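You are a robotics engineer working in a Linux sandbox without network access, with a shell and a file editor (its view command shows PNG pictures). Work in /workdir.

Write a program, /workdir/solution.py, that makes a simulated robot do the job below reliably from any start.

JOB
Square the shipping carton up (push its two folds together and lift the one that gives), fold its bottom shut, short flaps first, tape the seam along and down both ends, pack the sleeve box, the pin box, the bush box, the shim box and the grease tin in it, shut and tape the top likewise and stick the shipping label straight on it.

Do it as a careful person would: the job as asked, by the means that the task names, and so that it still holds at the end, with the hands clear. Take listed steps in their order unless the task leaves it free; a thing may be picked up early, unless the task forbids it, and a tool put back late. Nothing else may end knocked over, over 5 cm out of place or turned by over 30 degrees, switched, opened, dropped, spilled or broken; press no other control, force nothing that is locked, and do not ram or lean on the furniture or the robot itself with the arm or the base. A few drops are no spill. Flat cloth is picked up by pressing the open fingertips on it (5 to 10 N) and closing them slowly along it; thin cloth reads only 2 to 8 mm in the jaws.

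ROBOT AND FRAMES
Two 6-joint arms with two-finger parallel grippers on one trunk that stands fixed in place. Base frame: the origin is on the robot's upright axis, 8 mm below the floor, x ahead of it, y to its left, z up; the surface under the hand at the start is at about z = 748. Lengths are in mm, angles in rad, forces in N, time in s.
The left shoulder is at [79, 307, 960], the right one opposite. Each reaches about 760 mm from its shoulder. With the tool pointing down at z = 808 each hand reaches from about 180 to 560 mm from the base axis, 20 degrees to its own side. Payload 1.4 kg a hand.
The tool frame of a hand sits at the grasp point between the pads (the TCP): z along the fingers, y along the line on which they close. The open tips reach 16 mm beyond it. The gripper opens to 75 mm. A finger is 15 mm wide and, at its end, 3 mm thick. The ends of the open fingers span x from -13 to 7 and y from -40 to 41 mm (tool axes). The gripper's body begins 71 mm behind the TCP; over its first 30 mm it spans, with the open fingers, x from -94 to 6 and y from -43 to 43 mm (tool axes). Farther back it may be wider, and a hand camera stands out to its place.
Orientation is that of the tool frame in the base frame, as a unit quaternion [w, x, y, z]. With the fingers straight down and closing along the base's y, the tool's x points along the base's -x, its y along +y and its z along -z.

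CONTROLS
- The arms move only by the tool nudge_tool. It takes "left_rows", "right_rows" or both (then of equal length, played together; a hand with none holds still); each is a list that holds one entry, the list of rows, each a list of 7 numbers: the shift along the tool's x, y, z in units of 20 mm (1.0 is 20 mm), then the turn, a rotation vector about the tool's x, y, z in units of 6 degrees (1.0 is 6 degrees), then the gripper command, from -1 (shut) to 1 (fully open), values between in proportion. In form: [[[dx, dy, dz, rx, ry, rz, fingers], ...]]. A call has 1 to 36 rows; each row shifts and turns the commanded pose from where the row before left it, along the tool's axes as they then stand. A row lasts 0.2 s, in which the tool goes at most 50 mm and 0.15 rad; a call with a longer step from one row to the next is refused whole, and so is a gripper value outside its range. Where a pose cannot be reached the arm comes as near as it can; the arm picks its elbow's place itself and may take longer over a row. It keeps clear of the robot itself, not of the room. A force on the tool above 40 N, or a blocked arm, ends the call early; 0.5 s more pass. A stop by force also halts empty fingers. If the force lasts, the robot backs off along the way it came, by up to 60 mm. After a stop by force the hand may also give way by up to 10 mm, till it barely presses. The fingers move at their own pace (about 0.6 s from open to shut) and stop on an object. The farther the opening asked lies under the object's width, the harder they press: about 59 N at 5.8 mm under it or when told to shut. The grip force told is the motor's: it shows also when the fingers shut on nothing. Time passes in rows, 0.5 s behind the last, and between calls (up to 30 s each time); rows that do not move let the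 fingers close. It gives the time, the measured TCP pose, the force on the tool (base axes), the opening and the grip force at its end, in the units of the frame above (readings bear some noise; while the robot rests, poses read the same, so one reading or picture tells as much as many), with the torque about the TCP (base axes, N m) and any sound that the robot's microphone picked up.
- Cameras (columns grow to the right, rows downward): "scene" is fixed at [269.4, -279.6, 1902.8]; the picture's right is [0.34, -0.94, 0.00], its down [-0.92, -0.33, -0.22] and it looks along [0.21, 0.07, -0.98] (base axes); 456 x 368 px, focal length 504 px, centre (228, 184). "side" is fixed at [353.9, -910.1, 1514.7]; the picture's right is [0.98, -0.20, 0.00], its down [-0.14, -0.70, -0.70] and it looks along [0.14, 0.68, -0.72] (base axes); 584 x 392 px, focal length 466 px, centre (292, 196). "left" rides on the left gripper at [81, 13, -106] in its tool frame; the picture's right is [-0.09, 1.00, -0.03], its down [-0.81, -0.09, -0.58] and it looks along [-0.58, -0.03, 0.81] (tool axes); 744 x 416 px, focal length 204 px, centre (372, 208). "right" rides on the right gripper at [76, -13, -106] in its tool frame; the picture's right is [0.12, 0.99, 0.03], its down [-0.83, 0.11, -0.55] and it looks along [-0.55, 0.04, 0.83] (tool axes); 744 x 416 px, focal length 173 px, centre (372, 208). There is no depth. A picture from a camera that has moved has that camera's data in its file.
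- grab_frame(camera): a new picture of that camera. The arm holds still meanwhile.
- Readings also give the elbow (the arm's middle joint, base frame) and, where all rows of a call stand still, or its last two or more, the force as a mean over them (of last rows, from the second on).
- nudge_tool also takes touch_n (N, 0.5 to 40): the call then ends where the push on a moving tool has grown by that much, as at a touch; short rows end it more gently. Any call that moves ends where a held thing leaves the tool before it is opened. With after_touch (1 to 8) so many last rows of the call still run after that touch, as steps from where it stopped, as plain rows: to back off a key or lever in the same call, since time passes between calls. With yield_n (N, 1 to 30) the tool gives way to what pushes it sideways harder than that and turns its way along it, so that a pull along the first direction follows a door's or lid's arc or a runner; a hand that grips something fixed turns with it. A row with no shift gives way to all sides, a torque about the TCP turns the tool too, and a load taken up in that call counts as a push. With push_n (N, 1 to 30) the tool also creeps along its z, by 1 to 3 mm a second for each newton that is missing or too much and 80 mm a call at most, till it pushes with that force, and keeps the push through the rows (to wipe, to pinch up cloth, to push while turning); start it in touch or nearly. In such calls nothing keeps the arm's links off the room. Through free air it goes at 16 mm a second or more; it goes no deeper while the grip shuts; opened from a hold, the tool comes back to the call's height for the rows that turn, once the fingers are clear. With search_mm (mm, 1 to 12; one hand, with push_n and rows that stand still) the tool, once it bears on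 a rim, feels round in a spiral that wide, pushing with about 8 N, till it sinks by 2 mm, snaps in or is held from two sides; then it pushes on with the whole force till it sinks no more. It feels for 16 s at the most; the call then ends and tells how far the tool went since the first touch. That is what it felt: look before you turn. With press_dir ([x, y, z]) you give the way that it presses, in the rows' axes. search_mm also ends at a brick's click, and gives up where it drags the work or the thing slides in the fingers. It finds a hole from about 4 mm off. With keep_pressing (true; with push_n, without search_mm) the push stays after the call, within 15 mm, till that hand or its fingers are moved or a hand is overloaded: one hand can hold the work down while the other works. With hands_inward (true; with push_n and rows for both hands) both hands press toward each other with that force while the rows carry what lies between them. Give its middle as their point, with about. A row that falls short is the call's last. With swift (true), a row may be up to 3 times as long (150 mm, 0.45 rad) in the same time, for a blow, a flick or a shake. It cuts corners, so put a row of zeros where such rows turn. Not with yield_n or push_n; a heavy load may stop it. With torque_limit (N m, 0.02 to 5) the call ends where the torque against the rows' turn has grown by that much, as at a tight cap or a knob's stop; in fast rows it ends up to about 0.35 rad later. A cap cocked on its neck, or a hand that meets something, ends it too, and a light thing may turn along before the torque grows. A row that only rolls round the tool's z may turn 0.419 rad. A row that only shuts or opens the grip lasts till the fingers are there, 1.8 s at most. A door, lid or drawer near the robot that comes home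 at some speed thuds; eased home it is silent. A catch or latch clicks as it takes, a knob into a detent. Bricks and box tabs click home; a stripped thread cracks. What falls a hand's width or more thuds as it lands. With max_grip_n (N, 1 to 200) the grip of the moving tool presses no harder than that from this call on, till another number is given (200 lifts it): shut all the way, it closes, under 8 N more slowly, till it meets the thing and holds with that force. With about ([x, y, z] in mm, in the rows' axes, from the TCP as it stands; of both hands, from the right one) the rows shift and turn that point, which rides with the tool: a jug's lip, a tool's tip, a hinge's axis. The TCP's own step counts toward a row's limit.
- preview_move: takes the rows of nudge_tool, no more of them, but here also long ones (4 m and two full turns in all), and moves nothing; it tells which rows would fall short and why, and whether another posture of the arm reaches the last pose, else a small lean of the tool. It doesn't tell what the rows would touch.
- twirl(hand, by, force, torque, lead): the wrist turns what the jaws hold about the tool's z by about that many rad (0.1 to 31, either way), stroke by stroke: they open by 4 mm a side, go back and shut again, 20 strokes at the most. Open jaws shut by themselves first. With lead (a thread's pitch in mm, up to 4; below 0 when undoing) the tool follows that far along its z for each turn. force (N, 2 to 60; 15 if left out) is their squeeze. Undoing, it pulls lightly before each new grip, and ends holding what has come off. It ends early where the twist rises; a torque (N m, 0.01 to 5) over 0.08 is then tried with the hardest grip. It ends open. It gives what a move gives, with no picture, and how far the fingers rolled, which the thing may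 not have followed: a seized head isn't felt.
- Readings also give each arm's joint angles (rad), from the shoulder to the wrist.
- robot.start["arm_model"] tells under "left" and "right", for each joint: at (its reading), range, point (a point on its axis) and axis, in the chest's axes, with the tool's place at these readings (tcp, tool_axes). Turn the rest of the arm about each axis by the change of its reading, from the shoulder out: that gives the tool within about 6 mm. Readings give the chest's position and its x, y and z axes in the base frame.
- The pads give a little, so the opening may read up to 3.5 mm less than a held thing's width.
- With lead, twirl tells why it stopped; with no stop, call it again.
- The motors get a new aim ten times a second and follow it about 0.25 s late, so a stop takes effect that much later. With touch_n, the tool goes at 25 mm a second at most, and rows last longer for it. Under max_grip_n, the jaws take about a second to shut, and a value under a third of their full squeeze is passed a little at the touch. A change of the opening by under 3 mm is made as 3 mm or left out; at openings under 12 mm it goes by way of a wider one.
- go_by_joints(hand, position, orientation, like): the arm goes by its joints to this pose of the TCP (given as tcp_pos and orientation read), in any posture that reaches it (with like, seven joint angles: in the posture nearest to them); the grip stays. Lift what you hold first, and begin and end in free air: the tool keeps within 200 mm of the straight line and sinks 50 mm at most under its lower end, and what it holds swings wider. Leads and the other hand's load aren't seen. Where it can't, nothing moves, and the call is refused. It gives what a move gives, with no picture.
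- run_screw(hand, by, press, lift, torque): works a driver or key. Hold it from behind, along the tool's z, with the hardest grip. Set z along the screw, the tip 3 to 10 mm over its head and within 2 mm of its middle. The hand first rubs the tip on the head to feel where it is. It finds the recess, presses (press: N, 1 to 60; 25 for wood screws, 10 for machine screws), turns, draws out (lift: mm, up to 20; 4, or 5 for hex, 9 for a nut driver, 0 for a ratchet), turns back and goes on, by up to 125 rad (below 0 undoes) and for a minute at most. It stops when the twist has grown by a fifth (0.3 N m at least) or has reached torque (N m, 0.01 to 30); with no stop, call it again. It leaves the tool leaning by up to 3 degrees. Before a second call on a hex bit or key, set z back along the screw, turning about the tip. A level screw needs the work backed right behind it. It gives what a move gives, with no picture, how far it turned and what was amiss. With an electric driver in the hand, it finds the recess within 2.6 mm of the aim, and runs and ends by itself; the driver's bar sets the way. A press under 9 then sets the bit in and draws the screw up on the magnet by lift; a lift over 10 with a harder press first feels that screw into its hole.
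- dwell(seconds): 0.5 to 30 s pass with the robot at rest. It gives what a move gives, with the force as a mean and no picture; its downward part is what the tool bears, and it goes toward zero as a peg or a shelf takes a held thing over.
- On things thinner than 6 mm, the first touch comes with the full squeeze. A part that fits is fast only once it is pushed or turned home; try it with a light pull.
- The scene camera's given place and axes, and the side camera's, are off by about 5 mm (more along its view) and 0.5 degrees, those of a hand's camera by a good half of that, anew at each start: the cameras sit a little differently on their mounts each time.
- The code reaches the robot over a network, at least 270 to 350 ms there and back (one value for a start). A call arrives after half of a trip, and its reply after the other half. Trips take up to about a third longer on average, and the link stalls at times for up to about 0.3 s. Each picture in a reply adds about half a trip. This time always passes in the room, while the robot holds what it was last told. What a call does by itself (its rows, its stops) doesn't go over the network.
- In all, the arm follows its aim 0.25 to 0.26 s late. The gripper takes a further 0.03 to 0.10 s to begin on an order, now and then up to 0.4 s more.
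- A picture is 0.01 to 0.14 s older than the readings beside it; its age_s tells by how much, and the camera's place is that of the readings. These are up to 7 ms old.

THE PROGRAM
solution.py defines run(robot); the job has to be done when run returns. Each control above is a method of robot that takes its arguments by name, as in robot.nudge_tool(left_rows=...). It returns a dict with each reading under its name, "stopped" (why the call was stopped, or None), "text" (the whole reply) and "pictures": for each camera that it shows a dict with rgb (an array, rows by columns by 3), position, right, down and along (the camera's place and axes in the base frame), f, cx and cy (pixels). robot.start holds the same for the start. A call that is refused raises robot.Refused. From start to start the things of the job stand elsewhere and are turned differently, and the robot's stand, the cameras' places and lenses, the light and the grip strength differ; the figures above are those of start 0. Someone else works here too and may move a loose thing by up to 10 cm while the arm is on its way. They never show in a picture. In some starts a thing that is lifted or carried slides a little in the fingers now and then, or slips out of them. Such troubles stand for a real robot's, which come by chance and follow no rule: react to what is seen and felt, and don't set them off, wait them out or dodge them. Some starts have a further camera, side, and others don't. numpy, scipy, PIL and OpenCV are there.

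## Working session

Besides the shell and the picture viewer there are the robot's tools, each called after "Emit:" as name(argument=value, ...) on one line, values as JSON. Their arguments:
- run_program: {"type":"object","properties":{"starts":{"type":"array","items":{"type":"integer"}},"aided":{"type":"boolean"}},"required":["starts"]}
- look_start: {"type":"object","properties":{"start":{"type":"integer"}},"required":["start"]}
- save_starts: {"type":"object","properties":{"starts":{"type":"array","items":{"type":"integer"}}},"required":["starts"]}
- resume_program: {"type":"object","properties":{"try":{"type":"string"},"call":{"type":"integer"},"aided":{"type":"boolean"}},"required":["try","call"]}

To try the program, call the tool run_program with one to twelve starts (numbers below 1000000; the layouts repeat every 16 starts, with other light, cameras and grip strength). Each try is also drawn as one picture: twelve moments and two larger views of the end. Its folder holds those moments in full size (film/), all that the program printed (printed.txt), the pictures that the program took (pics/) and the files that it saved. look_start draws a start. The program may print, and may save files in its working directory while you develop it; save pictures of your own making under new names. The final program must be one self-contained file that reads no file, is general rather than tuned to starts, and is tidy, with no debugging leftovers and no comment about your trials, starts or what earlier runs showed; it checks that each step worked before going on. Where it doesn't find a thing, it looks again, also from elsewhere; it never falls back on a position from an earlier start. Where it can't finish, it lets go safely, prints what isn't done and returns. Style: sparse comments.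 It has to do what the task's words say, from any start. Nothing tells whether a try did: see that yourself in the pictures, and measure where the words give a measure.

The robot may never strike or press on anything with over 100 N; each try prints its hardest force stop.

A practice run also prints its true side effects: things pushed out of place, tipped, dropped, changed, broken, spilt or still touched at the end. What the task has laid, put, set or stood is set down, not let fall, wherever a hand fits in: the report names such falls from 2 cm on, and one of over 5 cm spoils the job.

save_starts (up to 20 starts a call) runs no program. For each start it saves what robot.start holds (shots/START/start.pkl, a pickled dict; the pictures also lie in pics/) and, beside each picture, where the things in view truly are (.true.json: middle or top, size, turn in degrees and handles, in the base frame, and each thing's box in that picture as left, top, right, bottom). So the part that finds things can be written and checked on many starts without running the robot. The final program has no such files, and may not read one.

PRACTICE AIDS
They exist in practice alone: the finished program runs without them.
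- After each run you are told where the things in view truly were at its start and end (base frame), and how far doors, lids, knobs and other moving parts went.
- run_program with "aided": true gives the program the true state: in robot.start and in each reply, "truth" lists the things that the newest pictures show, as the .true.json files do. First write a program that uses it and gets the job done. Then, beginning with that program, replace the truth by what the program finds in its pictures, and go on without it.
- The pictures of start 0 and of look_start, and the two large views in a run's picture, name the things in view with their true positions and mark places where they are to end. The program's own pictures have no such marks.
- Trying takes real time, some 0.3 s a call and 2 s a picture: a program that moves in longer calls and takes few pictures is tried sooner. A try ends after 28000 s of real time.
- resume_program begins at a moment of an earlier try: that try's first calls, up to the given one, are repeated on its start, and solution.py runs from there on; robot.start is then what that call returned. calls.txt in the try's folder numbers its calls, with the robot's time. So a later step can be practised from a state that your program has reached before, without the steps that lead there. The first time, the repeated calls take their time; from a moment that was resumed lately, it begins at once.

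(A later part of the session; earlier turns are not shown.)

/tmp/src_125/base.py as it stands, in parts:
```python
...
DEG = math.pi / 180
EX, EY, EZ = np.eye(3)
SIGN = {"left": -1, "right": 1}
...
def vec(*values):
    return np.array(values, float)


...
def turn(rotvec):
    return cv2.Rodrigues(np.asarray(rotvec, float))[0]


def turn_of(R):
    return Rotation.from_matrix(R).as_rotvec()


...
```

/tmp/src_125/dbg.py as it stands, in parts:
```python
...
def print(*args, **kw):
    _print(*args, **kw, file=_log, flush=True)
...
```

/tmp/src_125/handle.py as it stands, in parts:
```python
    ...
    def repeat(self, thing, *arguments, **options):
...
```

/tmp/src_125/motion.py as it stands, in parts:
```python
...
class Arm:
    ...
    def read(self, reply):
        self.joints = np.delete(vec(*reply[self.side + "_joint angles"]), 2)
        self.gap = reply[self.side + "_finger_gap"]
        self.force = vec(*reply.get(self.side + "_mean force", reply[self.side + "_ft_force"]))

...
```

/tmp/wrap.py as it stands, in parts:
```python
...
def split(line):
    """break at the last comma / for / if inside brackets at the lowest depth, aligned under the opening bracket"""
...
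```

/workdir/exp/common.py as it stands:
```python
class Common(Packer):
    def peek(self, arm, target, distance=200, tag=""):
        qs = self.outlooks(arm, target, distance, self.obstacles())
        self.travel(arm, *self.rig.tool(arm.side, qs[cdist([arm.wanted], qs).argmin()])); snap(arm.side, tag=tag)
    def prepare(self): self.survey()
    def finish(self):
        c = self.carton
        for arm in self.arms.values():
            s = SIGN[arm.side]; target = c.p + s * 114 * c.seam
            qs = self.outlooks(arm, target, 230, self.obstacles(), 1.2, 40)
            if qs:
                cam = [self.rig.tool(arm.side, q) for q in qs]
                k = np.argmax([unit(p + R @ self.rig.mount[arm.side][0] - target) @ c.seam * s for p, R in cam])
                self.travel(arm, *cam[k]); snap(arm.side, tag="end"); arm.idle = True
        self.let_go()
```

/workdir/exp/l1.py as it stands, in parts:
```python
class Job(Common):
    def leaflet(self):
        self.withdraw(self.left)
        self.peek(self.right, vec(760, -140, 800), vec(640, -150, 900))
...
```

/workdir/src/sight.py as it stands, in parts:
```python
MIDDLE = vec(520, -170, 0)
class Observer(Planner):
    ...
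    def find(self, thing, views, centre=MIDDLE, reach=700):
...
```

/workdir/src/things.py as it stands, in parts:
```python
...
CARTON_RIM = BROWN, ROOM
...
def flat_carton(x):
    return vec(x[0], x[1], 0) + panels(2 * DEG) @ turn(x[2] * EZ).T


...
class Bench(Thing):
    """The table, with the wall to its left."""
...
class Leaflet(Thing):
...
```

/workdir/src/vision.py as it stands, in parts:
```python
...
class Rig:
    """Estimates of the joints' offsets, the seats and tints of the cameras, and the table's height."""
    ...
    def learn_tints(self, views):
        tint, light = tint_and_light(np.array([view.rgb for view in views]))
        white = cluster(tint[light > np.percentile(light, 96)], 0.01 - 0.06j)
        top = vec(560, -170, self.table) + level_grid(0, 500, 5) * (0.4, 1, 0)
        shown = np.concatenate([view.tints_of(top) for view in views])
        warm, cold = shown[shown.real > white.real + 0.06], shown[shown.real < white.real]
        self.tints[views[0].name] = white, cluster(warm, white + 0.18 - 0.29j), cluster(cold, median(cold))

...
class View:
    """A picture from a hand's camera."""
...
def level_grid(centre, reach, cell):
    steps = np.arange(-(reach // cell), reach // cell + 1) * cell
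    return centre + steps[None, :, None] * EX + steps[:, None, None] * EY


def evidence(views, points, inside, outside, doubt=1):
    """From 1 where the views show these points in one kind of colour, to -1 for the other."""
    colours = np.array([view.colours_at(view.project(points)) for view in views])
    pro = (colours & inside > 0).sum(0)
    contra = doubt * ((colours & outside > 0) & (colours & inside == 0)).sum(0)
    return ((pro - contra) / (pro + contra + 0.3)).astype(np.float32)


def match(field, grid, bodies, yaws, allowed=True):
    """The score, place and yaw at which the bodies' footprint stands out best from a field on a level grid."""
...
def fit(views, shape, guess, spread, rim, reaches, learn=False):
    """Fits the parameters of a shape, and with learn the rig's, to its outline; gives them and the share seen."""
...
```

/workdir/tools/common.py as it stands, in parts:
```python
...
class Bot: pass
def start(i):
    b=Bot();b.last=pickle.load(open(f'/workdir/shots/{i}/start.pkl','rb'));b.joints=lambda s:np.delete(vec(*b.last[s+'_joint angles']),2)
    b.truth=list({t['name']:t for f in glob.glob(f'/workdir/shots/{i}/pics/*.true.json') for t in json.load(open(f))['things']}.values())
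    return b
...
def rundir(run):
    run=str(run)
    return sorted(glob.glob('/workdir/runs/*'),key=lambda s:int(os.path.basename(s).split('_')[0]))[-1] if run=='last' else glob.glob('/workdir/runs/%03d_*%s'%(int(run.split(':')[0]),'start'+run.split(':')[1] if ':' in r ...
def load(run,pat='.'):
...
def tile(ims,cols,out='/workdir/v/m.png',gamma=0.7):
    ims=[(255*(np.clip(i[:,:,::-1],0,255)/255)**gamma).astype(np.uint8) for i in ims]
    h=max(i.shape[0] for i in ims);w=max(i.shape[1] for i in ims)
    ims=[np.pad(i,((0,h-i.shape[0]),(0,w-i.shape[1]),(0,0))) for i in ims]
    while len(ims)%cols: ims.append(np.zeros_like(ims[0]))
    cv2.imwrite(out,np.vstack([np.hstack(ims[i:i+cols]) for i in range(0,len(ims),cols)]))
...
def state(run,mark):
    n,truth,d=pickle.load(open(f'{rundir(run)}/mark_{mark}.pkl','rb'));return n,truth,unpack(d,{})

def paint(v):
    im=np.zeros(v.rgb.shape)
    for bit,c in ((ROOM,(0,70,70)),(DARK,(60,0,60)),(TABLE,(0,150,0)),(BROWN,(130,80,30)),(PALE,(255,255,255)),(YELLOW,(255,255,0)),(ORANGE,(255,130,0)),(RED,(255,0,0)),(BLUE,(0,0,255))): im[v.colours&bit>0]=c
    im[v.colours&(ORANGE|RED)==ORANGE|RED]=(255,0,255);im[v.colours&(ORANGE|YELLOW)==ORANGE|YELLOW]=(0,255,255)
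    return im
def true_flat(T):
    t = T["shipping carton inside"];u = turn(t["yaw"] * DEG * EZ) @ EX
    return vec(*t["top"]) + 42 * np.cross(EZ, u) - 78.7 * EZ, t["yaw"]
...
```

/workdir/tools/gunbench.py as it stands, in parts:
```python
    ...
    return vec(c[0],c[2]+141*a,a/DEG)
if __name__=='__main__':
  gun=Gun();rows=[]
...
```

```bash
cd /workdir && grep -h "  table\|  leaflet" runs/127_start2{69,71,73,74}/log.txt runs/125*/log.txt 2>/dev/null | head -20; grep -i "table\|leaflet\|carton" runs/127_start272/text.txt | head -12 | cut -c1-300; sed -n '/^class Bench/,/^class Label/p' src/things.py; cat tools/common.py
```

```text
  table [ 557.7 -319.     3.2] 0.47 0.70 1.000 
  leaflet [ 620.  -355.4  -95.4] 0.56 0.93 1.000 
  table [ 552.1 -320.3    3.1] 0.44 0.68 1.000 
  leaflet [ 615.  -352.3  -95.7] 0.63 0.94 1.000 
  table [ 639.2 -225.5    5.5] 0.45 0.69 1.000 
  leaflet [ 711.3 -157.8  -85.5] 0.56 0.86 1.000 
  table [ 637.8 -227.4    5.6] 0.38 0.58 1.000 
  leaflet [ 712.2 -157.1  -85.8] 0.58 0.91 1.000 
  table [ 533.6 -287.5   -3.2] 0.46 0.73 1.000 
  leaflet [ 624.3 -345.8  -90.7] 0.60 0.92 1.000 
  table [ 529.9 -292.6   -3.4] 0.46 0.67 1.000 
  leaflet [ 620.9 -350.8  -91.3] 0.63 0.95 1.000 
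  table [ 611.8 -212.3   -2.8] 0.49 0.78 1.000 
  leaflet [ 685.4 -237.1  -92.5] 0.59 0.94 1.000 
  table [ 605.2 -214.1   -3.2] 0.43 0.75 1.000 
  leaflet [ 679.6 -239.   -93.2] 0.63 0.97 1.000 
class Bench(Thing):
    """The table, with the wall to its left."""

    name, colour, ground, level, cell, yaws = "table", TABLE, ROOM | DARK | PALE, 0, 15, range(-20, 21, 2)
    looks = [cuboid((-350, 350), (-700, 700), (-25, 0))]
    shape = looks + [cuboid((-1000, 350), (900, 1000), (0, 900))]

    def inland(self, points):
        return ((350, 700) - np.abs((points - self.p) @ self.R)[..., :2]).min(-1)


class Leaflet(Thing):
    name, colour, ground, level, cell, yaws = "leaflet", PALE, ROOM, 8, 10, range(-130, -49, 4)
    looks = [block(vec(-213, 0, 0), 426 * EX, vec(0, 152, 264), vec(0, 2.6, -1.5))]
    shape = looks + [cuboid((-213, 213), (25, 400), (0, 40))]


class Label(Thing):
exec(open('/workdir/src/base.py').read());exec(open('/workdir/src/motion.py').read());exec(open('/workdir/src/vision.py').read());exec(open('/workdir/src/plan.py').read())
import glob,pickle,sys,json,time,os
np.set_printoptions(precision=1,suppress=True,linewidth=200)
exec('T=3.7\n'+'def frame_of'+open('/workdir/tools/fit0.py').read().split('def frame_of')[1].split('if __name__')[0])
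note=print
class Bot: pass
def start(i):
    b=Bot();b.last=pickle.load(open(f'/workdir/shots/{i}/start.pkl','rb'));b.joints=lambda s:np.delete(vec(*b.last[s+'_joint angles']),2)
    b.truth=list({t['name']:t for f in glob.glob(f'/workdir/shots/{i}/pics/*.true.json') for t in json.load(open(f))['things']}.values())
    return b
def overlay(views,bodies,out='/workdir/v/m.png',cols=2,sc=1):
    ims=[]
    for v in views:
        o=cv2.resize(np.clip(v.rgb[:,:,::-1],0,255).astype(np.uint8),None,fx=sc,fy=sc)
        m=outline(v,bodies)
        for x in v.project(between(np.vstack(bodies),m)): cv2.circle(o,tuple(np.round((x+.5)*sc-.5).astype(int)),1,(255,0,0),-1)
        ims.append(o)
    h=max(i.shape[0] for i in ims);w=max(i.shape[1] for i in ims)
    ims=[np.pad(i,((0,h-i.shape[0]),(0,w-i.shape[1]),(0,0))) for i in ims]
    while len(ims)%cols: ims.append(np.zeros_like(ims[0]))
    cv2.imwrite(out,np.vstack([np.hstack(ims[i:i+cols]) for i in range(0,len(ims),cols)]))
import re
for _f in ('things','sight','handle','job'):
    if os.path.exists(f'/workdir/src/{_f}.py'): exec(open(f'/workdir/src/{_f}.py').read())
def rundir(run):
    run=str(run)
    return sorted(glob.glob('/workdir/runs/*'),key=lambda s:int(os.path.basename(s).split('_')[0]))[-1] if run=='last' else glob.glob('/workdir/runs/%03d_*%s'%(int(run.split(':')[0]),'start'+run.split(':')[1] if ':' in run else ''))[0]
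def load(run,pat='.'):
    out=[];gaps=[]
    if os.path.exists(rundir(run)+'/trace.pkl'):
        h=open(rundir(run)+'/trace.pkl','rb')
        while True:
            try: gaps.append(pickle.load(h)[:2])
            except EOFError: break
    for f in sorted(glob.glob(rundir(run)+'/d/*.pkl')):
        if not re.search(pat,os.path.basename(f)): continue
        r=pickle.load(open(f,'rb'));rig=object.__new__(Rig);vars(rig).update(r['rig']);rig.tints=dict(getattr(rig,'tints',dict.fromkeys(Rig.PART,(0.01-0.06j,0.2-0.34j,-0.24-0.23j))))
        cam=next(iter(r['pictures']));v=View(rig,cam,r['pictures'][cam],([0]+[a[cam][3] for n,a in gaps if n<=int(os.path.basename(f)[:4]) and cam in a])[-1]);v.truth={t['name']:t for t in r['truth']};v.rig=rig;v.file=os.path.basename(f)[:-4];out.append(v)
    return out
def tile(ims,cols,out='/workdir/v/m.png',gamma=0.7):
    ims=[(255*(np.clip(i[:,:,::-1],0,255)/255)**gamma).astype(np.uint8) for i in ims]
    h=max(i.shape[0] for i in ims);w=max(i.shape[1] for i in ims)
    ims=[np.pad(i,((0,h-i.shape[0]),(0,w-i.shape[1]),(0,0))) for i in ims]
    while len(ims)%cols: ims.append(np.zeros_like(ims[0]))
    cv2.imwrite(out,np.vstack([np.hstack(ims[i:i+cols]) for i in range(0,len(ims),cols)]))
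def ortho(v,o,R,x0,x1,y0,y1,sc,grid=20):
    X,Y=np.meshgrid(np.arange(x0,x1,1/sc),np.arange(y1,y0,-1/sc))
    im=v.sample(v.project(o+X[...,None]*R[:,0]+Y[...,None]*R[:,1])).astype(np.uint8)
    for x in range(-400,400,grid):
        for y in range(-400,400,grid): cv2.circle(im,(int((x-x0)*sc),int((y1-y)*sc)),2 if x%100==0 and y%100==0 else 1,(255,255,255) if x%100==0 or y==0 else (0,0,255),-1)
    return im
def unpack(o, memo):
    if isinstance(o, dict) and "__cls__" in o:
        if id(o) not in memo:
            memo[id(o)] = x = object.__new__(globals().get(o["__cls__"],Bot))
            vars(x).update({k: unpack(v, memo) for k, v in o.items() if k != "__cls__"})
        return memo[id(o)]
    if isinstance(o, dict): return {k: unpack(v, memo) for k, v in o.items()}
    if isinstance(o, (list, tuple)): return type(o)(unpack(v, memo) for v in o)
    return o
def state(run,mark):
    n,truth,d=pickle.load(open(f'{rundir(run)}/mark_{mark}.pkl','rb'));return n,truth,unpack(d,{})

def paint(v):
    im=np.zeros(v.rgb.shape)
    for bit,c in ((ROOM,(0,70,70)),(DARK,(60,0,60)),(TABLE,(0,150,0)),(BROWN,(130,80,30)),(PALE,(255,255,255)),(YELLOW,(255,255,0)),(ORANGE,(255,130,0)),(RED,(255,0,0)),(BLUE,(0,0,255))): im[v.colours&bit>0]=c
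    im[v.colours&(ORANGE|RED)==ORANGE|RED]=(255,0,255);im[v.colours&(ORANGE|YELLOW)==ORANGE|YELLOW]=(0,255,255)
    return im
def true_flat(T):
    t = T["shipping carton inside"];u = turn(t["yaw"] * DEG * EZ) @ EX
    return vec(*t["top"]) + 42 * np.cross(EZ, u) - 78.7 * EZ, t["yaw"]
def gauge(J,T):
    """errors of J's things against the truth, after a rigid fit"""
    names={'label':'shipping label','tape gun':'red tape gun'}
    P=[(t,T[names.get(t.name,t.name)]) for t in J.standing if t is not J.carton and names.get(t.name,t.name) in T]
    a=np.array([complex(*(t.p+97*t.R[:,1]*(t.name=='leaflet'))[:2]) for t,_ in P]+[complex(*J.carton.origin()[:2])]);b=np.array([complex(*u['centre'][:2]) for _,u in P]+[complex(*true_flat(T)[0][:2])])
    w=np.abs(a-b)<40;r=((a-a[w].mean()).conj()*(b-b[w].mean()))[w].sum();r/=abs(r)
    e=(a-a[w].mean())*r+b[w].mean()-b
    return ' '.join(f"{t.name[:3]} {abs(x):.0f}/{0 if 'tin' in t.name else wrap(turn_of(t.R)[2]/DEG+np.angle(r,deg=True)-u['yaw'],360 if 'gun' in t.name else 180):.0f}"+(f"/{t.size[0]-u['size'][0]:.1f}" if hasattr(t,'size') else '') for (t,u),x in zip(P,e))+f' car {abs(e[-1]):.0f}'

def finalview(a,n,rig,gap=0):
    f=glob.glob(f'{rundir(a)}/pics/{n}_*.png')[0];pic=json.load(open(f[:-3]+'json'));pic['rgb']=cv2.imread(f)[:,:,::-1]
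    return View(rig,f[:-4].split('_')[-1],pic,gap)
```

View /workdir/runs/127_start272/film.png

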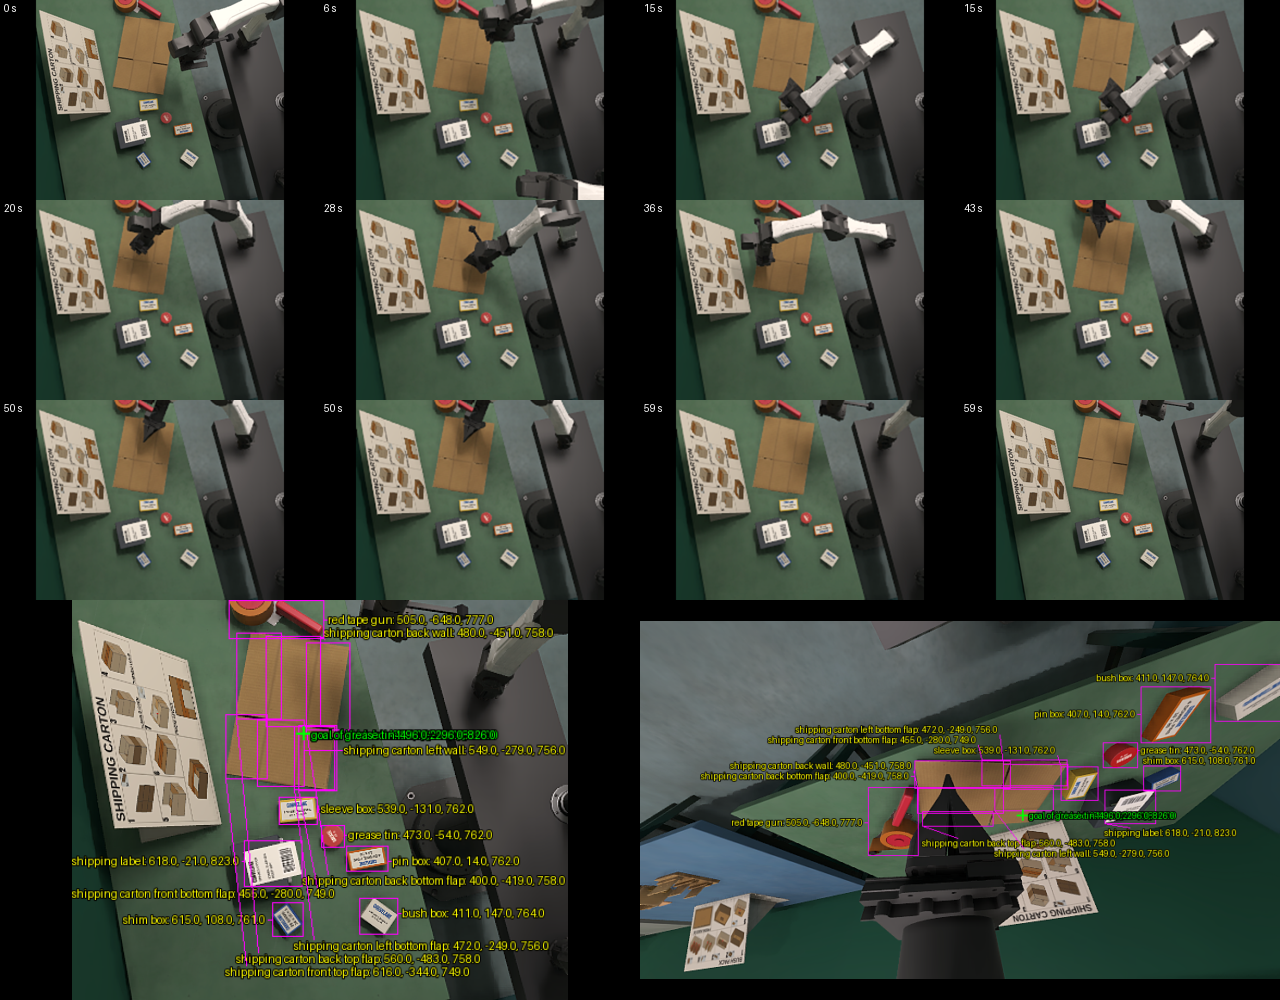

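```bash
cd /workdir && cat src/vision.py
```

```text
VIEW_SLACK = [0.8] * 3 + [0.004] * 3
CORNERS = np.array([[i, j, k] for i in (0, 1) for j in (0, 1) for k in (0, 1)], float)
FINGER_CORNERS = np.array([(7, 3, 14), (-3, 0, 14), (-50, 0, -38), (-50, 0, -70), (7, 0, -70), (0, 30, -58)])
BROWN, TABLE, ROOM, PALE, DARK, YELLOW, ORANGE, RED, BLUE, GREY = (1 << k for k in range(10))


def block(origin, a, b, c):
    return origin + CORNERS @ np.array([a, b, c])


def camera_pose(picture):
    U, _, V = np.linalg.svd(np.array([picture["right"], picture["down"], picture["along"]]).T)
    return vec(*picture["position"]), U @ V


def tint_and_light(rgb):
    red, green, blue = np.moveaxis(np.log(rgb + 6), -1, 0)
    return red - green + 1j * (blue - green), rgb.mean(-1)


def median(tints):
    return complex(np.median(tints.real), np.median(tints.imag))


def cluster(values, centre, radii=(0.18, 0.12, 0.08, 0.06)):
    for radius in radii:
        near = values[np.abs(values - centre) < radius]
        if len(near) > 100:
            centre = median(near)
    return centre


class Rig:
    """Estimates of the joints' offsets, the seats and tints of the cameras, and the table's height."""

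    PART = {"left": slice(0, 17), "right": slice(17, 34)}

    def __init__(self, start):
        self.mount, self.tints = {}, {}
        for side in SIGN:
            p, R = forward(side, np.delete(start[side + "_joint angles"], 2))
            eye, axes = camera_pose(start["pictures"][side])
            self.mount[side] = R.T @ (eye - p), R.T @ axes
        arm = [0.02, 0.03, 0.04, 0.06, 0.03, 0.035, 3, 3, 4, 0.005, 0.005, 0.005, 4, 3, 3, 0.005, 0.006]
        trunk = np.zeros((5, 35))
        trunk[:, 12:17] = trunk[:, 29:34] = np.diag([12, 5, 5, 0.01, 0.025])
        self.state = np.r_[np.zeros(34), 740.0]
        self.weight = np.linalg.inv(np.diag(vec(*arm, *arm, 8) ** 2) + trunk.T @ trunk)

    @property
    def table(self):
        return self.state[-1]

    def tool(self, side, q, state=None, weight=None):
        """Where the tool truly is at these joint readings."""
        x = (self.state if state is None else state)[self.PART[side]]
        p, R = forward(side, q + x[:6] + GEAR_GIVE * (gravity(side, q) if weight is None else weight))
        lean, foot = turn([x[15], x[16], 0]), vec(60, 0, 900)
        return foot + x[12:15] + lean @ (p - foot), lean @ R

    def forearm(self, side, q):
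        x = self.state[self.PART[side]]
        lean, foot = turn([x[15], x[16], 0]), vec(60, 0, 900)
        return placed(arm_balls(side, q + x[:6])[7:-1], foot + x[12:15] - lean @ foot, lean)

    def posture(self, side, p, R, exact=True):
        """The joint readings at which the tool truly has this pose."""
        x = self.state[self.PART[side]]
        lean, foot = turn([x[15], x[16], 0]), vec(60, 0, 900)
        q = inverse(side, foot + lean.T @ (p - foot - x[12:15]), lean.T @ R) - x[:6]
        return q - GEAR_GIVE * gravity(side, q) if exact else q

    def learn_tints(self, views):
        tint, light = tint_and_light(np.array([view.rgb for view in views]))
        white = cluster(tint[light > np.percentile(light, 96)], 0.01 - 0.06j)
        top = vec(560, -170, self.table) + level_grid(0, 500, 5) * (0.4, 1, 0)
        shown = np.concatenate([view.tints_of(top) for view in views])
        warm, cold = shown[shown.real > white.real + 0.06], shown[shown.real < white.real]
        self.tints[views[0].name] = white, cluster(warm, white + 0.18 - 0.29j), cluster(cold, median(cold))

    def eye(self, view, state):
        x = state[self.PART[view.name]]
        p, R = self.tool(view.name, view.joints, state, view.weight)
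        seat, axes = self.mount[view.name]
        return p + R @ (seat + x[6:9]), R @ turn(x[9:12]) @ axes


class View:
    """A picture from a hand's camera."""

    def __init__(self, rig, name, picture, opening):
        self.rig, self.name, self.opening = rig, name, opening
        self.f, self.centre = picture["f"], vec(picture["cx"] - 0.5, picture["cy"] - 0.5)
        self.rgb = cv2.GaussianBlur(np.asarray(picture["rgb"], np.float32), (0, 0), 0.7)
        (seat, axes), (eye, sight) = rig.mount[name], camera_pose(picture)
        R = sight @ axes.T
        self.joints = inverse(name, eye - R @ seat, R)
        self.weight = gravity(name, self.joints)
        self.p, self.R = rig.eye(self, rig.state)

    def mask(self, bodies):
        filled = np.zeros(self.rgb.shape[:2], np.uint8)
        for body in bodies:
            cv2.fillConvexPoly(filled, cv2.convexHull(np.rint(self.project(body)).astype(np.int32)), 1)
        return filled > 0

    def past_hand(self):
        (p, R), finger = self.rig.tool(self.name, self.joints), FINGER_CORNERS + self.opening / 2 * EY
        parts = finger, finger * (1, -1, 1), block(vec(-97, -43, -95), 100 * EX, 86 * EY, 28 * EZ)
        return ~self.mask(p + part @ R.T for part in parts)

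    def tints_of(self, points):
        pixels = self.project(points)
        index = tuple(np.rint(pixels[self.shows(pixels)]).astype(int).T[::-1])
        tint, light = tint_and_light(self.rgb[index])
        return tint[self.past_hand()[index] * light > 30]

    def colours(self):
        """The colours that each pixel may have, as bits."""
        (white, card, table), (raw, light) = self.rig.tints[self.name], tint_and_light(self.rgb)
        step, tint = abs(card - white), raw - white
        hue, strength, lit = np.angle(tint, deg=True), np.abs(tint) / min(step, 0.18 + step / 2), light > 22
        green = (np.abs(raw - table) < np.minimum(0.36 * step, np.abs(tint))) & lit
        usual = np.median(light[green] if green.mean() > 0.02 else light)
        shaded = np.minimum(np.abs(tint - 1.15 * (card - white) - 0.7 * (table - white)),
                            np.abs(tint - 1.55 * (card - white)))
        brown = (np.abs(raw - card) < 0.5 * step) | (shaded < 0.4 * step) & (light < 0.8 * usual)
        cream = (strength > 0.85) & (light > 1.25 * usual) & (np.angle(tint / (card - white)) < -0.2)
        grey = (strength < 0.42) & (light > 0.6 * usual) & ~green
        tests = [brown & lit, green, (tint.real < -0.33 * step) & lit | green, grey & (light > usual),
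                 (strength < 0.8) & (light < 0.75 * usual) & ~green,
                 (np.abs(hue + 84) < 19) & ((strength > 1.55) | cream), (np.abs(hue + 44) < 25) & (strength > 1.7),
                 (np.abs(hue + 1) < 32) & (strength > 1.2) & ~brown, (np.abs(hue - 135) < 27) & (strength > 1), grey]
        return sum(test.astype(np.uint16) << k for k, test in enumerate(tests)) * self.past_hand()

    def colours_at(self, pixels):
        index = np.clip(np.rint(pixels), 0, np.array(self.rgb.shape[1::-1]) - 1).astype(int)
        return self.colours[index[..., 1], index[..., 0]] * self.shows(pixels, 0)

    def project(self, points):
        d = (points - self.p) @ self.R
        return d[..., :2] / np.maximum(d[..., 2:], 5) * self.f + self.centre

    def shows(self, pixels, border=2):
        return ((pixels >= border) & (pixels < np.array(self.rgb.shape[1::-1]) - 1 - border)).all(-1)

    def sample(self, pixels):
        pixels = pixels.astype(np.float32)
        return cv2.remap(self.rgb, pixels[..., 0], pixels[..., 1], cv2.INTER_LINEAR, borderMode=cv2.BORDER_CONSTANT)


def level_grid(centre, reach, cell):
    steps = np.arange(-(reach // cell), reach // cell + 1) * cell
    return centre + steps[None, :, None] * EX + steps[:, None, None] * EY


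def evidence(views, points, inside, outside, doubt=1):
    """From 1 where the views show these points in one kind of colour, to -1 for the other."""
    colours = np.array([view.colours_at(view.project(points)) for view in views])
    pro = (colours & inside > 0).sum(0)
    contra = doubt * ((colours & outside > 0) & (colours & inside == 0)).sum(0)
    return ((pro - contra) / (pro + contra + 0.3)).astype(np.float32)


def match(field, grid, bodies, yaws, allowed=True):
    """The score, place and yaw at which the bodies' footprint stands out best from a field on a level grid."""
    cell = grid[0, 1, 0] - grid[0, 0, 0]
    half = int(max(np.linalg.norm(body[:, :2], axis=1).max() for body in bodies) / cell) + 5
    results = []
    for yaw in yaws:
        inner = np.zeros((2 * half + 1,) * 2, np.uint8)
        for body in bodies:
            corners = np.rint((body @ turn(yaw * EZ).T)[:, :2] / cell + half)
            cv2.fillConvexPoly(inner, cv2.convexHull(corners.astype(np.int32)), 1)
        ring = cv2.dilate(inner, np.ones((7, 7), np.uint8)) - inner
        scores = cv2.filter2D(field, -1, (2 * inner / inner.sum() - ring / ring.sum()) / 3,
                              borderType=cv2.BORDER_CONSTANT)
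        best = np.unravel_index(np.where(allowed, scores, -1).argmax(), scores.shape)
        results.append((scores[best], *grid[best][:2], yaw))
    return max(results)


def outline(view, bodies, spacing=5):
    """Points on the common outline of convex bodies: two corners, the share between them and the normal."""
    found, hulls, first = [], [], 0
    for body in bodies:
        pixels = view.project(body)
        depth = (body - view.p) @ view.R[:, 2]
        a = cv2.convexHull(pixels.astype(np.float32), returnPoints=False)[:, 0]
        b = np.roll(a, -1)
        length = np.linalg.norm(pixels[b] - pixels[a], axis=1) + 1e-9
        normals = (pixels[b] - pixels[a])[:, ::-1] * (1, -1) / length[:, None]
        hulls.append((normals, (normals * pixels[a]).sum(1)))
        for i, j, count, normal in zip(a, b, np.minimum(length / spacing + 0.5, 40).astype(int), normals):
            if min(depth[i], depth[j]) > 5:
                found += [(first + i, first + j, (k + 0.5) / count, *normal) for k in range(count)]
        first += len(body)
    found = np.array(found).reshape(-1, 5)
    pixels = view.project(between(np.vstack(bodies), found)) + vec(0.05, 5)[:, None, None] * found[:, 3:]
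    keep = view.shows(pixels[0], 3)
    for normals, distances in hulls:
        keep &= (pixels @ normals.T - distances).max(2).min(0) > 0
    return found[keep]


def between(corners, marks):
    a, b = corners[..., marks[:, 0].astype(int), :], corners[..., marks[:, 1].astype(int), :]
    return a + marks[:, 2:3] * (b - a)


def find_edges(view, pixels, normals, reach, rim):
    """How far along each normal the nearest fitting edge lies, and whether there is one."""
    steps = np.arange(-math.ceil(reach) - 3, math.ceil(reach) + 3.1, 0.5)
    lines = pixels[:, None] + steps[:, None] * normals[:, None]
    colours, kinds = view.sample(lines), view.colours_at(lines)
    inner, outer = colours[:, :-12], colours[:, 12:]
    slope = ((colours[:, 4:-8] - colours[:, 8:-4]) * (inner - outer)).sum(2)
    slope /= np.linalg.norm(inner - outer, axis=2) + 1
    peak = (kinds[:, 1:-13] & rim[0] > 0) & (kinds[:, 13:-1] & rim[1] > 0) & (kinds[:, 13:-1] & rim[0] == 0)
    peak &= (slope[:, 1:-1] >= slope[:, :-2]) & (slope[:, 1:-1] > slope[:, 2:])
    best = (peak * slope[:, 1:-1] / (1 + (steps[7:-7] / reach) ** 2)).argmax(1)
    rows = np.arange(len(pixels))
    before, top, after = (slope[rows, best + k] for k in range(3))
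    return steps[best + 7] + 0.25 * (before - after) / np.minimum(before - 2 * top + after, -1e-3), peak[rows, best]


def fit(views, shape, guess, spread, rim, reaches, learn=False):
    """Fits the parameters of a shape, and with learn the rig's, to its outline; gives them and the share seen."""
    rig, guess = views[0].rig, np.asarray(guess, float)
    size, fixed = len(guess), len(rig.state)
    start = np.r_[rig.state, guess, np.zeros(6 * len(views))]
    prior = np.diag(np.r_[np.full(fixed, 1e-3), spread, VIEW_SLACK * len(views)] ** -2.0)
    if learn:
        prior[:fixed, :fixed] = rig.weight
    x, own = start.copy(), slice(fixed, fixed + size)
    for reach in reaches:
        table = x[fixed - 1] * EZ
        bodies = [body + table for body in shape(x[own])]
        corners = np.vstack(bodies)
        motion = np.array([0 * corners + EZ] + [(np.vstack(shape(x[own] + d)) + table - corners) / 1e-4
                                                for d in 1e-4 * np.eye(size)])
        systems, seen, expected = [], 0, 1
        for k, view in enumerate(views):
            free = fixed + size + 6 * k + np.arange(6)
            part = np.arange(fixed)[rig.PART[view.name] if learn else slice(0)]
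            p, R = rig.eye(view, x)
            nudged = [rig.eye(view, x[:fixed] + 1e-5 * (np.arange(fixed) == i)) for i in part]
            twists = np.reshape([np.r_[p2 - p, (R2 @ R.T)[(2, 0, 1), (1, 2, 0)]] for p2, R2 in nudged], (-1, 6)) / 1e-5
            view.p, view.R = p + x[free[:3]], turn(x[free[3:]]) @ R
            marks = outline(view, bodies)
            if not len(marks):
                continue
            pixels = view.project(between(corners, marks))
            sides = view.colours_at(pixels + vec(-3, 3)[:, None, None] * marks[:, 3:])
            expected += 0.2 * len(marks) + 0.8 * (sides & (rim[0] | rim[1]) > 0).all(0).sum()
            miss, found = find_edges(view, pixels, marks[:, 3:], reach, rim)
            marks, miss = marks[found], miss[found]
            seen += np.sum(np.abs(miss) < 1.2)
            arm = between(corners, marks) - view.p
            d = arm @ view.R
            pull = np.c_[marks[:, 3:], -(marks[:, 3:] * d[:, :2]).sum(1) / d[:, 2]] * view.f / d[:, 2:] @ view.R.T
            by_eye = -np.c_[pull, np.cross(arm, pull)]
            J = np.c_[by_eye @ twists.T, (between(motion, marks) * pull).sum(2).T, by_eye]
            systems.append((np.r_[part, fixed - 1:fixed + size, free], J, miss))
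        step = np.zeros(len(x))
        for scale in (reach, reach / 2, reach / 4, reach / 5):
            H, g = prior.copy(), prior @ (start - x)
            for index, J, miss in systems:
                weight = 1 / (1 + ((miss - J @ step[index]) / scale) ** 2) / max(0.7, reach / 5) ** 2
                H[np.ix_(index, index)] += J.T * weight @ J
                g[index] += J.T @ (weight * miss)
            step = np.linalg.solve(H, g)
        x += step
    if learn:
        rig.state, rig.weight = x[:fixed], np.linalg.inv(np.linalg.inv(H)[:fixed, :fixed])
    for view in views:
        view.p, view.R = rig.eye(view, rig.state)
    return x[own], seen / expected
```

```bash
cd /workdir && ls runs/127_start272/d | head; cat > /tmp/c272.py <<'E'
exec(open('/workdir/tools/common.py').read())
a=sys.argv[1]
vs=load(a)[:6]
rig=vs[0].rig
for v in vs: v.rig=rig
print([v.file for v in vs])
n,T,d=state(a,'fail')
print(d.keys() if isinstance(d,dict) else vars(d).keys())
r=d['rig'];print(r.table,r.tints)
vs=[View(r,v.name,pickle.load(open(rundir(a)+'/d/'+v.file+'.pkl','rb'))['pictures'][v.name],0) for v in vs]
tile([x for v in vs for x in (v.rgb,paint(v))],2)
im=cv2.imread('/workdir/v/m.png');cv2.imwrite('/workdir/v/m.png',cv2.resize(im,None,fx=.7,fy=.7,interpolation=cv2.INTER_AREA))
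E
OMP_NUM_THREADS=1 python3 /tmp/c272.py 127:272
```

```text
0002_left.pkl
0003_right.pkl
0005_left.pkl
0006_right.pkl
0008_left.pkl
0009_right.pkl
0011_right.pkl
0013_right.pkl
0015_right.pkl
0017_right.pkl
['0002_left', '0003_right', '0005_left', '0006_right', '0008_left', '0009_right']
dict_keys(['robot', 'last', 'heard', 'rig', 'arms', 'left', 'right', 'bench', 'leaflet', 'label', 'gun', 'items', 'standing', 'carton'])Traceback (most recent call last):
  File "/tmp/c272.py", line 9, in <module>
    r=d['rig'];print(r.table,r.tints)
      ~^^^^^^^
TypeError: 'Bot' object is not subscriptable
```

```bash
cd /workdir && sed -i "s/r=d\['rig'\]/r=d.rig/" /tmp/c272.py && OMP_NUM_THREADS=1 python3 /tmp/c272.py 127:272
```

```text
['0002_left', '0003_right', '0005_left', '0006_right', '0008_left', '0009_right']
dict_keys(['robot', 'last', 'heard', 'rig', 'arms', 'left', 'right', 'bench', 'leaflet', 'label', 'gun', 'items', 'standing', 'carton'])
752.1069389972471 {'left': ((-0.003386974334716797-0.04807710647583008j), (0.22799086570739746-0.36280345916748047j), (-0.30478954315185547-0.2558879852294922j)), 'right': ((0.08786129951477051-0.06861448287963867j), (0.29578399658203125-0.4088175296783447j), (-0.24285268783569336-0.2520132064819336j))}
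```

View /workdir/v/m.png

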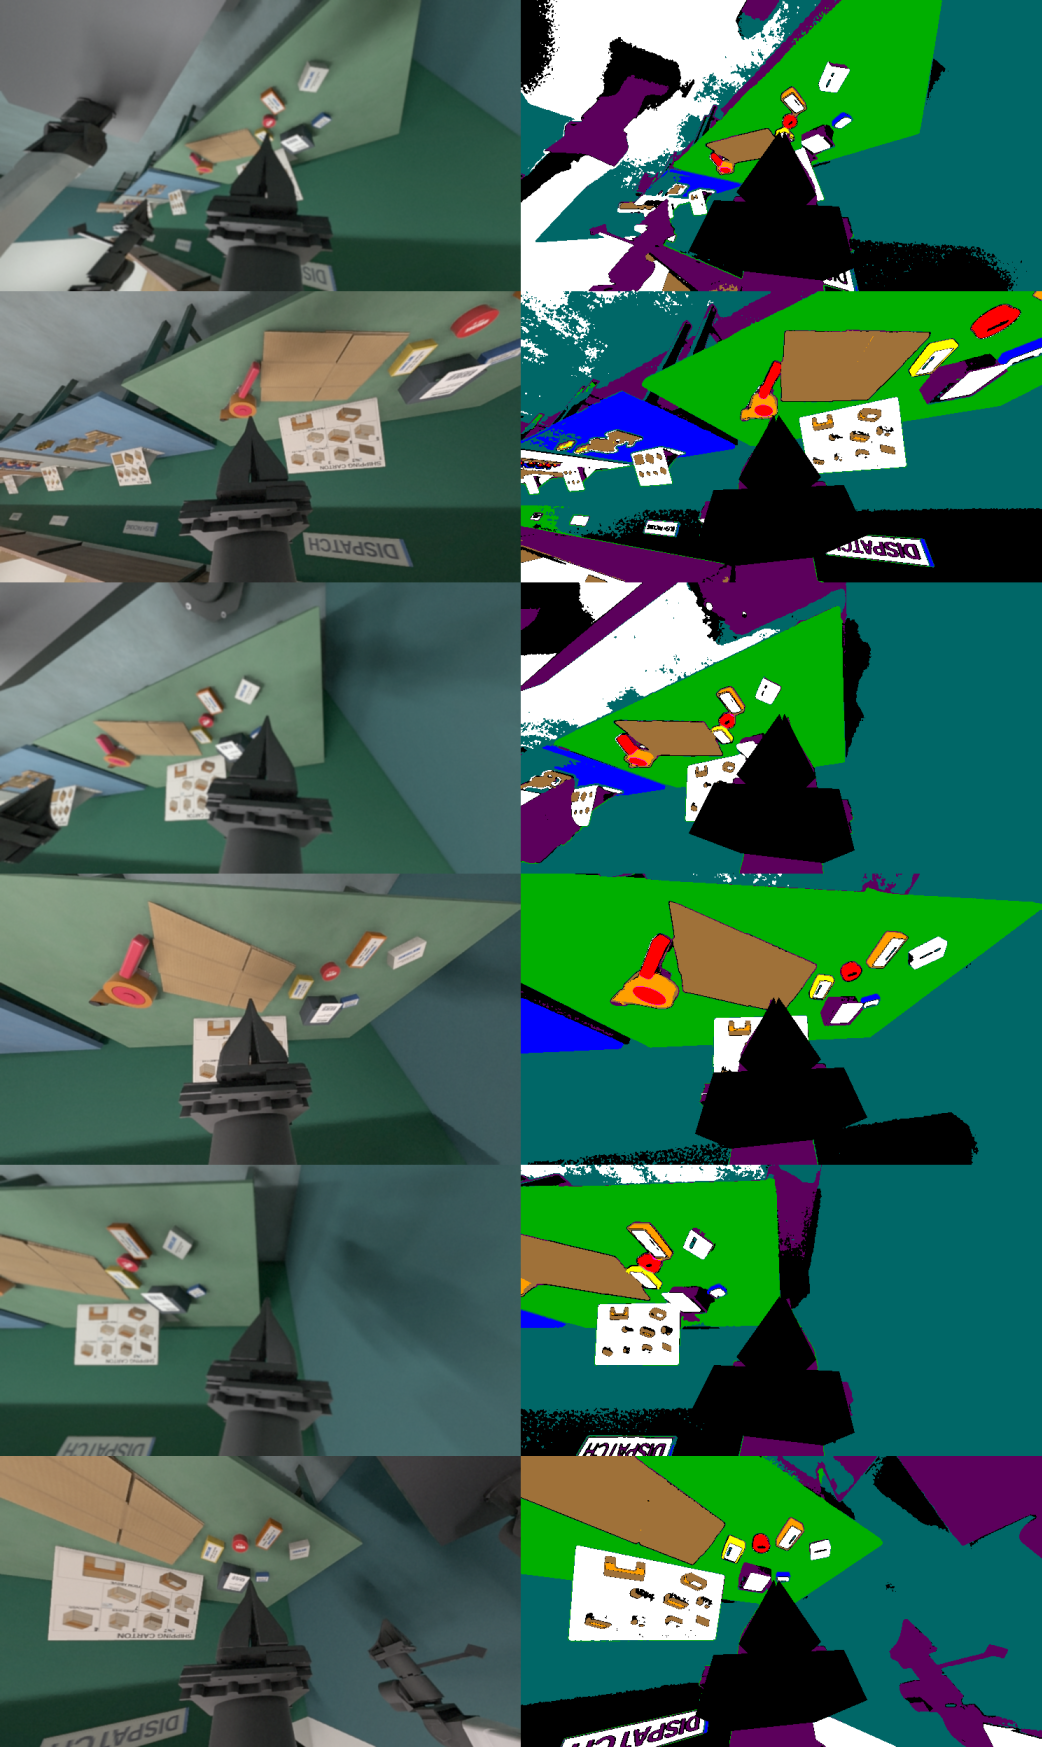

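```bash
cd /workdir && sed -n '/^def flat_carton/,/^class Carton/p' src/things.py; cat > /tmp/c272b.py <<'E'
exec(open('/workdir/tools/common.py').read())
def first(a):
    D=rundir(a);pics={}
    for s in SIGN:
        pics[s]=json.load(open(f'{D}/pics/000_{s}.json'))
    fs=sorted(glob.glob(D+'/d/*.pkl'))[:6]
    rs=[pickle.load(open(f,'rb')) for f in fs]
    rig=object.__new__(Rig);vars(rig).update(copy.deepcopy(rs[0]['rig']))
    views=[View(rig,c,p,0) for r in rs for c,p in r['pictures'].items()]
    T={t['name']:t for r in rs for t in r['truth']}
    for side in SIGN: rig.learn_tints([v for v in views if v.name==side])
    return rig,views,T
if __name__=='__main__':
    rig,views,T=first(sys.argv[1])
    print(true_flat(T),rig.state[-1])
    grid = level_grid(MIDDLE + rig.table * EZ, 600, 10)
    for nm,vs in (('all',views),('l',views[::2]),('r',views[1::2])):
        r=match(evidence(vs, grid, *CARTON_RIM), grid, flat_carton((0, 0, 0)), np.arange(-175, 0, 5) * DEG);print(nm,vec(*r)/(.01,1,1,DEG))
    _,*flat=match(evidence(views, grid, *CARTON_RIM), grid, flat_carton((0, 0, 0)), np.arange(-175, 0, 5) * DEG)
    ims=[np.repeat((evidence(vs, grid, *CARTON_RIM)[...,None]+1)*127,3,2) for vs in (views,views[::2],views[1::2])]
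    tile([cv2.resize(i,None,fx=3,fy=3) for i in ims],3,gamma=1)
    flat,seen=fit(views, flat_carton, flat, (30, 30, 0.1), CARTON_RIM, (30, 30, 25, 20, 12, 8, 5, 3, 2.5, 2.5), True)
    print(flat/(1,1,DEG),seen)
    np.set_printoptions(precision=3);print(rig.state)
E
OMP_NUM_THREADS=1 python3 /tmp/c272b.py 127:272
```

```text
def flat_carton(x):
    return vec(x[0], x[1], 0) + panels(2 * DEG) @ turn(x[2] * EZ).T


def on_flap(hinge, angle, radius, off):
    (_, middle, out), c, s = hinge, math.cos(angle * DEG), math.sin(angle * DEG)
    return middle + radius * (c * EZ - s * out) + (CARD / 2 + off) * (s * EZ + c * out)


class Carton:
(array([ 534.9, -311.7,  747.3]), -112.0) 740.0
all [  39.1  580.  -370.   -15. ]
l [  48.6  550.  -600.   -15. ]
r [  67.9  510.  -310.  -110. ]
[ 619.7 -329.5  -22.4] 0.5291970802919709
[ -0.039  -0.003   0.066  -0.052   0.056  -0.048   1.991   2.811   2.46   -0.007  -0.002   0.     -4.809   3.499  -7.124  -0.009  -0.123  -0.02    0.015  -0.051  -0.089   0.018   0.032  -0.726
  -2.405  -0.714   0.006   0.001   0.002  -8.618  -6.157  -4.037  -0.037  -0.114 752.107]
```

View /workdir/v/m.png

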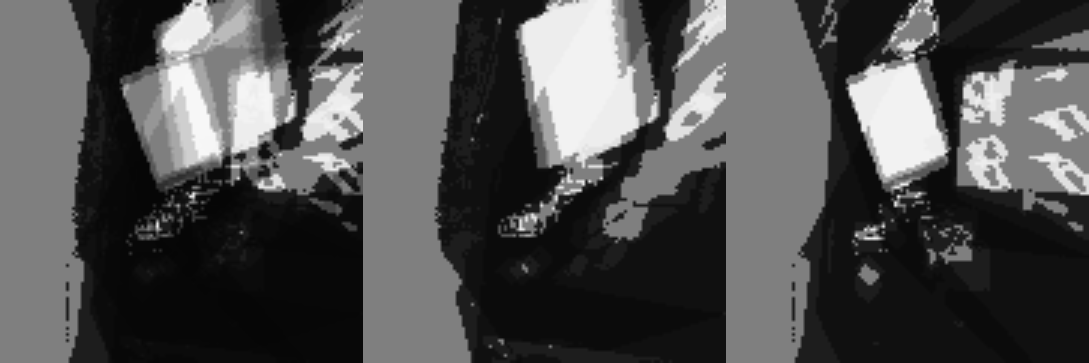

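```bash
cd /workdir && cat > /tmp/states.py <<'E'
exec(open('/workdir/tools/common.py').read())
out={}
for D in sorted(glob.glob('/workdir/runs/*')):
    b=os.path.basename(D);n,s=b.split('_start')
    if int(n)<95: continue
    fs=sorted(glob.glob(D+'/d/*.pkl'))
    if len(fs)<26 or not fs[0].endswith('0002_left.pkl') or not os.path.exists(D+'/mark_lay_out.pkl'): continue
    try: out[s]=(f'{int(n)}:{s}',state(f'{int(n)}:{s}','lay_out')[2].rig.state)
    except Exception as e: print(b,e)
pickle.dump(out,open('/tmp/states.pkl','wb'))
X=np.array([v[1] for v in out.values()]);print(len(X))
np.set_printoptions(precision=3)
print(X.mean(0)[:17],X.mean(0)[17:]);print(X.std(0)[:17],X.std(0)[17:]);print(np.abs(X).max(0)[:17],np.abs(X).max(0)[17:])
E
OMP_NUM_THREADS=1 python3 /tmp/states.py; df -h /workdir | tail -1
```

```text
/dev/vda        252G   20G   62G  25% /Traceback (most recent call last):
  File "/tmp/states.py", line 11, in <module>
    X=np.array([v[1] for v in out.values()]);print(len(X))
ValueError: setting an array element with a sequence. The requested array has an inhomogeneous shape after 1 dimensions. The detected shape was (77,) + inhomogeneous part.
```

```bash
cd /workdir && cat > /tmp/states2.py <<'E'
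import pickle,numpy as np
np.set_printoptions(precision=3,suppress=True,linewidth=200)
out=pickle.load(open('/tmp/states.pkl','rb'))
print({k:(v[0],len(v[1])) for k,v in out.items() if len(v[1])!=35})
X=np.array([v[1] for v in out.values() if len(v[1])==35]);print(len(X))
for f in (X.mean(0),X.std(0),np.abs(X).max(0)): print(f[:17]);print(f[17:]);print()
E
python3 /tmp/states2.py
```

```text
{'45': ('96:45', 41), '46': ('96:46', 41), '47': ('96:47', 41), '48': ('96:48', 41)}
73
[ 0.005 -0.001 -0.009  0.016  0.    -0.021  0.766 -0.265  0.765  0.001  0.     0.001 -0.14  -0.385 -1.394  0.002 -0.016]
[ -0.004  -0.004   0.003   0.022   0.012  -0.003  -0.114   0.178  -0.263  -0.001  -0.     -0.      0.952   0.282  -0.316   0.003  -0.017 741.855]

[0.015 0.009 0.011 0.047 0.029 0.036 2.362 1.666 3.65  0.003 0.003 0.001 1.848 1.829 2.297 0.004 0.005]
[0.015 0.006 0.007 0.047 0.016 0.027 2.545 2.121 2.546 0.003 0.003 0.001 2.036 1.814 2.569 0.004 0.005 4.46 ]

[ 0.05   0.019  0.043  0.104  0.046  0.103  7.433  4.84  13.768  0.007  0.007  0.003  5.592  4.709  5.797  0.013  0.026]
[  0.046   0.017   0.021   0.099   0.042   0.066   7.491   6.197   5.092   0.012   0.008   0.002   7.041   4.451   5.484   0.014   0.03  749.108]
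```

```bash
cd /workdir && cat > tools/calbench.py <<'E'
"""calbench VARIANT GAIN PART NPARTS [second]"""
exec(open('/workdir/tools/common.py').read())
note=lambda *a:0
out={k:v for k,v in pickle.load(open('/tmp/states.pkl','rb')).items() if len(v[1])==35}
X=np.array([v[1] for v in out.values()]);M=X.mean(0);Z=np.r_[np.zeros(34),740.]
variants,gain,part,parts=sys.argv[1].split(','),float(sys.argv[2]),int(sys.argv[3]),int(sys.argv[4])
W=Rig(start(0).last).weight
YAWS=np.arange(-175, 0, 5) * DEG
OLD=(30, 30, 25, 20, 12, 8, 5, 3, 2.5, 2.5)
def A(rig,views):
    grid = level_grid(MIDDLE + rig.table * EZ, 600, 10)
    _,*flat=match(evidence(views, grid, *CARTON_RIM), grid, flat_carton((0, 0, 0)), YAWS)
    return fit(views, flat_carton, flat, (30, 30, 0.1), CARTON_RIM, OLD, True)
def B(rig,views,reaches=OLD):
    grid = level_grid(MIDDLE + rig.table * EZ, 600, 10)
    _,*flat=match(evidence(views[1::2], grid, *CARTON_RIM), grid, flat_carton((0, 0, 0)), YAWS)
    return fit(views, flat_carton, flat, (30, 30, 0.1), CARTON_RIM, reaches, True)
def C(rig,views): return B(rig,views,(50,40,30,25,20,12,8,5,3,2.5,2.5))
for i,(s,(a,x)) in enumerate(out.items()):
    if i%parts!=part: continue
    rs=[pickle.load(open(f,'rb')) for f in sorted(glob.glob(rundir(a)+'/d/*.pkl'))[:6]]
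    J=state(a,'lay_out')[2];chance=np.random.default_rng(i+int(gain*1000))
    err=x-Z
    if gain:
        err=np.r_[(X[chance.integers(len(X))]-M)[:17],(X[chance.integers(len(X))]-M)[17:]]*gain+M-Z
    res=[]
    for name in variants:
        rig=object.__new__(Rig);vars(rig).update(copy.deepcopy(rs[0]['rig']));rig.state=x-err;rig.weight=W;rig.tints={}
        views=[View(rig,c,p,0) for r in rs for c,p in r['pictures'].items()]
        for side in SIGN: rig.learn_tints([v for v in views if v.name==side])
        flat,seen=globals()[name](rig,views)
        R=turn(flat[2]*EZ);p=vec(*flat[:2],0)+R@vec(75,0,0)
        O=object.__new__(Observer);O.rig=rig;O.standing=[];O.bench,O.leaflet,O.items=Bench(),Leaflet(),[];O.left=O.right=Bot();O.left.load=None
        O.find(O.bench,views,reach=1100);O.find(O.leaflet,views)
        e=[np.linalg.norm((p-J.carton.p)[:2]),abs(turn_of(R@J.carton.R.T)[2]/DEG),np.linalg.norm((O.bench.p-J.bench.p)[:2]),np.linalg.norm((O.leaflet.p-J.leaflet.p)[:2])]
        res.append(f"{name} {seen:.2f} "+' '.join(f'{v:.0f}' for v in e)+(' BAD' if (np.array(e)>(30,5,40,40)).any() else ''))
    print(a,' | '.join(res),flush=True)
E
export OMP_NUM_THREADS=1; (time timeout 550 python3 tools/calbench.py A,B,C 1.7 0 2 > /tmp/cb0.txt) 2>&1 | grep real & timeout 550 python3 tools/calbench.py A,B,C 1.7 1 2 > /tmp/cb1.txt; wait; cat /tmp/cb0.txt /tmp/cb1.txt | wc -l; grep -h BAD /tmp/cb0.txt /tmp/cb1.txt; head -8 /tmp/cb0.txt
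```

```text
real	1m33.910s
73
101:86 A 0.37 174 91 278 298 BAD | B 0.97 8 0 10 10 | C 0.97 7 0 10 10
119:235 A 0.31 175 88 75 223 BAD | B 0.96 3 1 10 5 | C 0.95 3 1 10 5
127:276 A 0.91 3 1 213 8 BAD | B 0.91 3 1 213 8 BAD | C 0.91 3 1 216 8 BAD
98:51 A 0.96 7 0 7 4 | B 0.96 9 0 10 7 | C 0.96 9 0 10 7
98:61 A 0.96 6 0 3 5 | B 0.97 10 0 7 9 | C 0.97 10 0 7 9
99:65 A 0.96 7 0 7 6 | B 0.96 4 0 4 3 | C 0.96 4 0 4 3
99:73 A 0.90 3 0 4 4 | B 0.90 9 0 7 7 | C 0.90 9 0 7 7
99:78 A 0.92 7 0 10 8 | B 0.92 9 0 11 9 | C 0.92 9 0 11 9
100:82 A 0.95 5 0 6 5 | B 0.95 9 0 9 9 | C 0.95 9 0 9 9
100:87 A 0.97 9 1 7 8 | B 0.97 8 1 6 8 | C 0.97 8 1 6 8
101:86 A 0.37 174 91 278 298 BAD | B 0.97 8 0 10 10 | C 0.97 7 0 10 10
```

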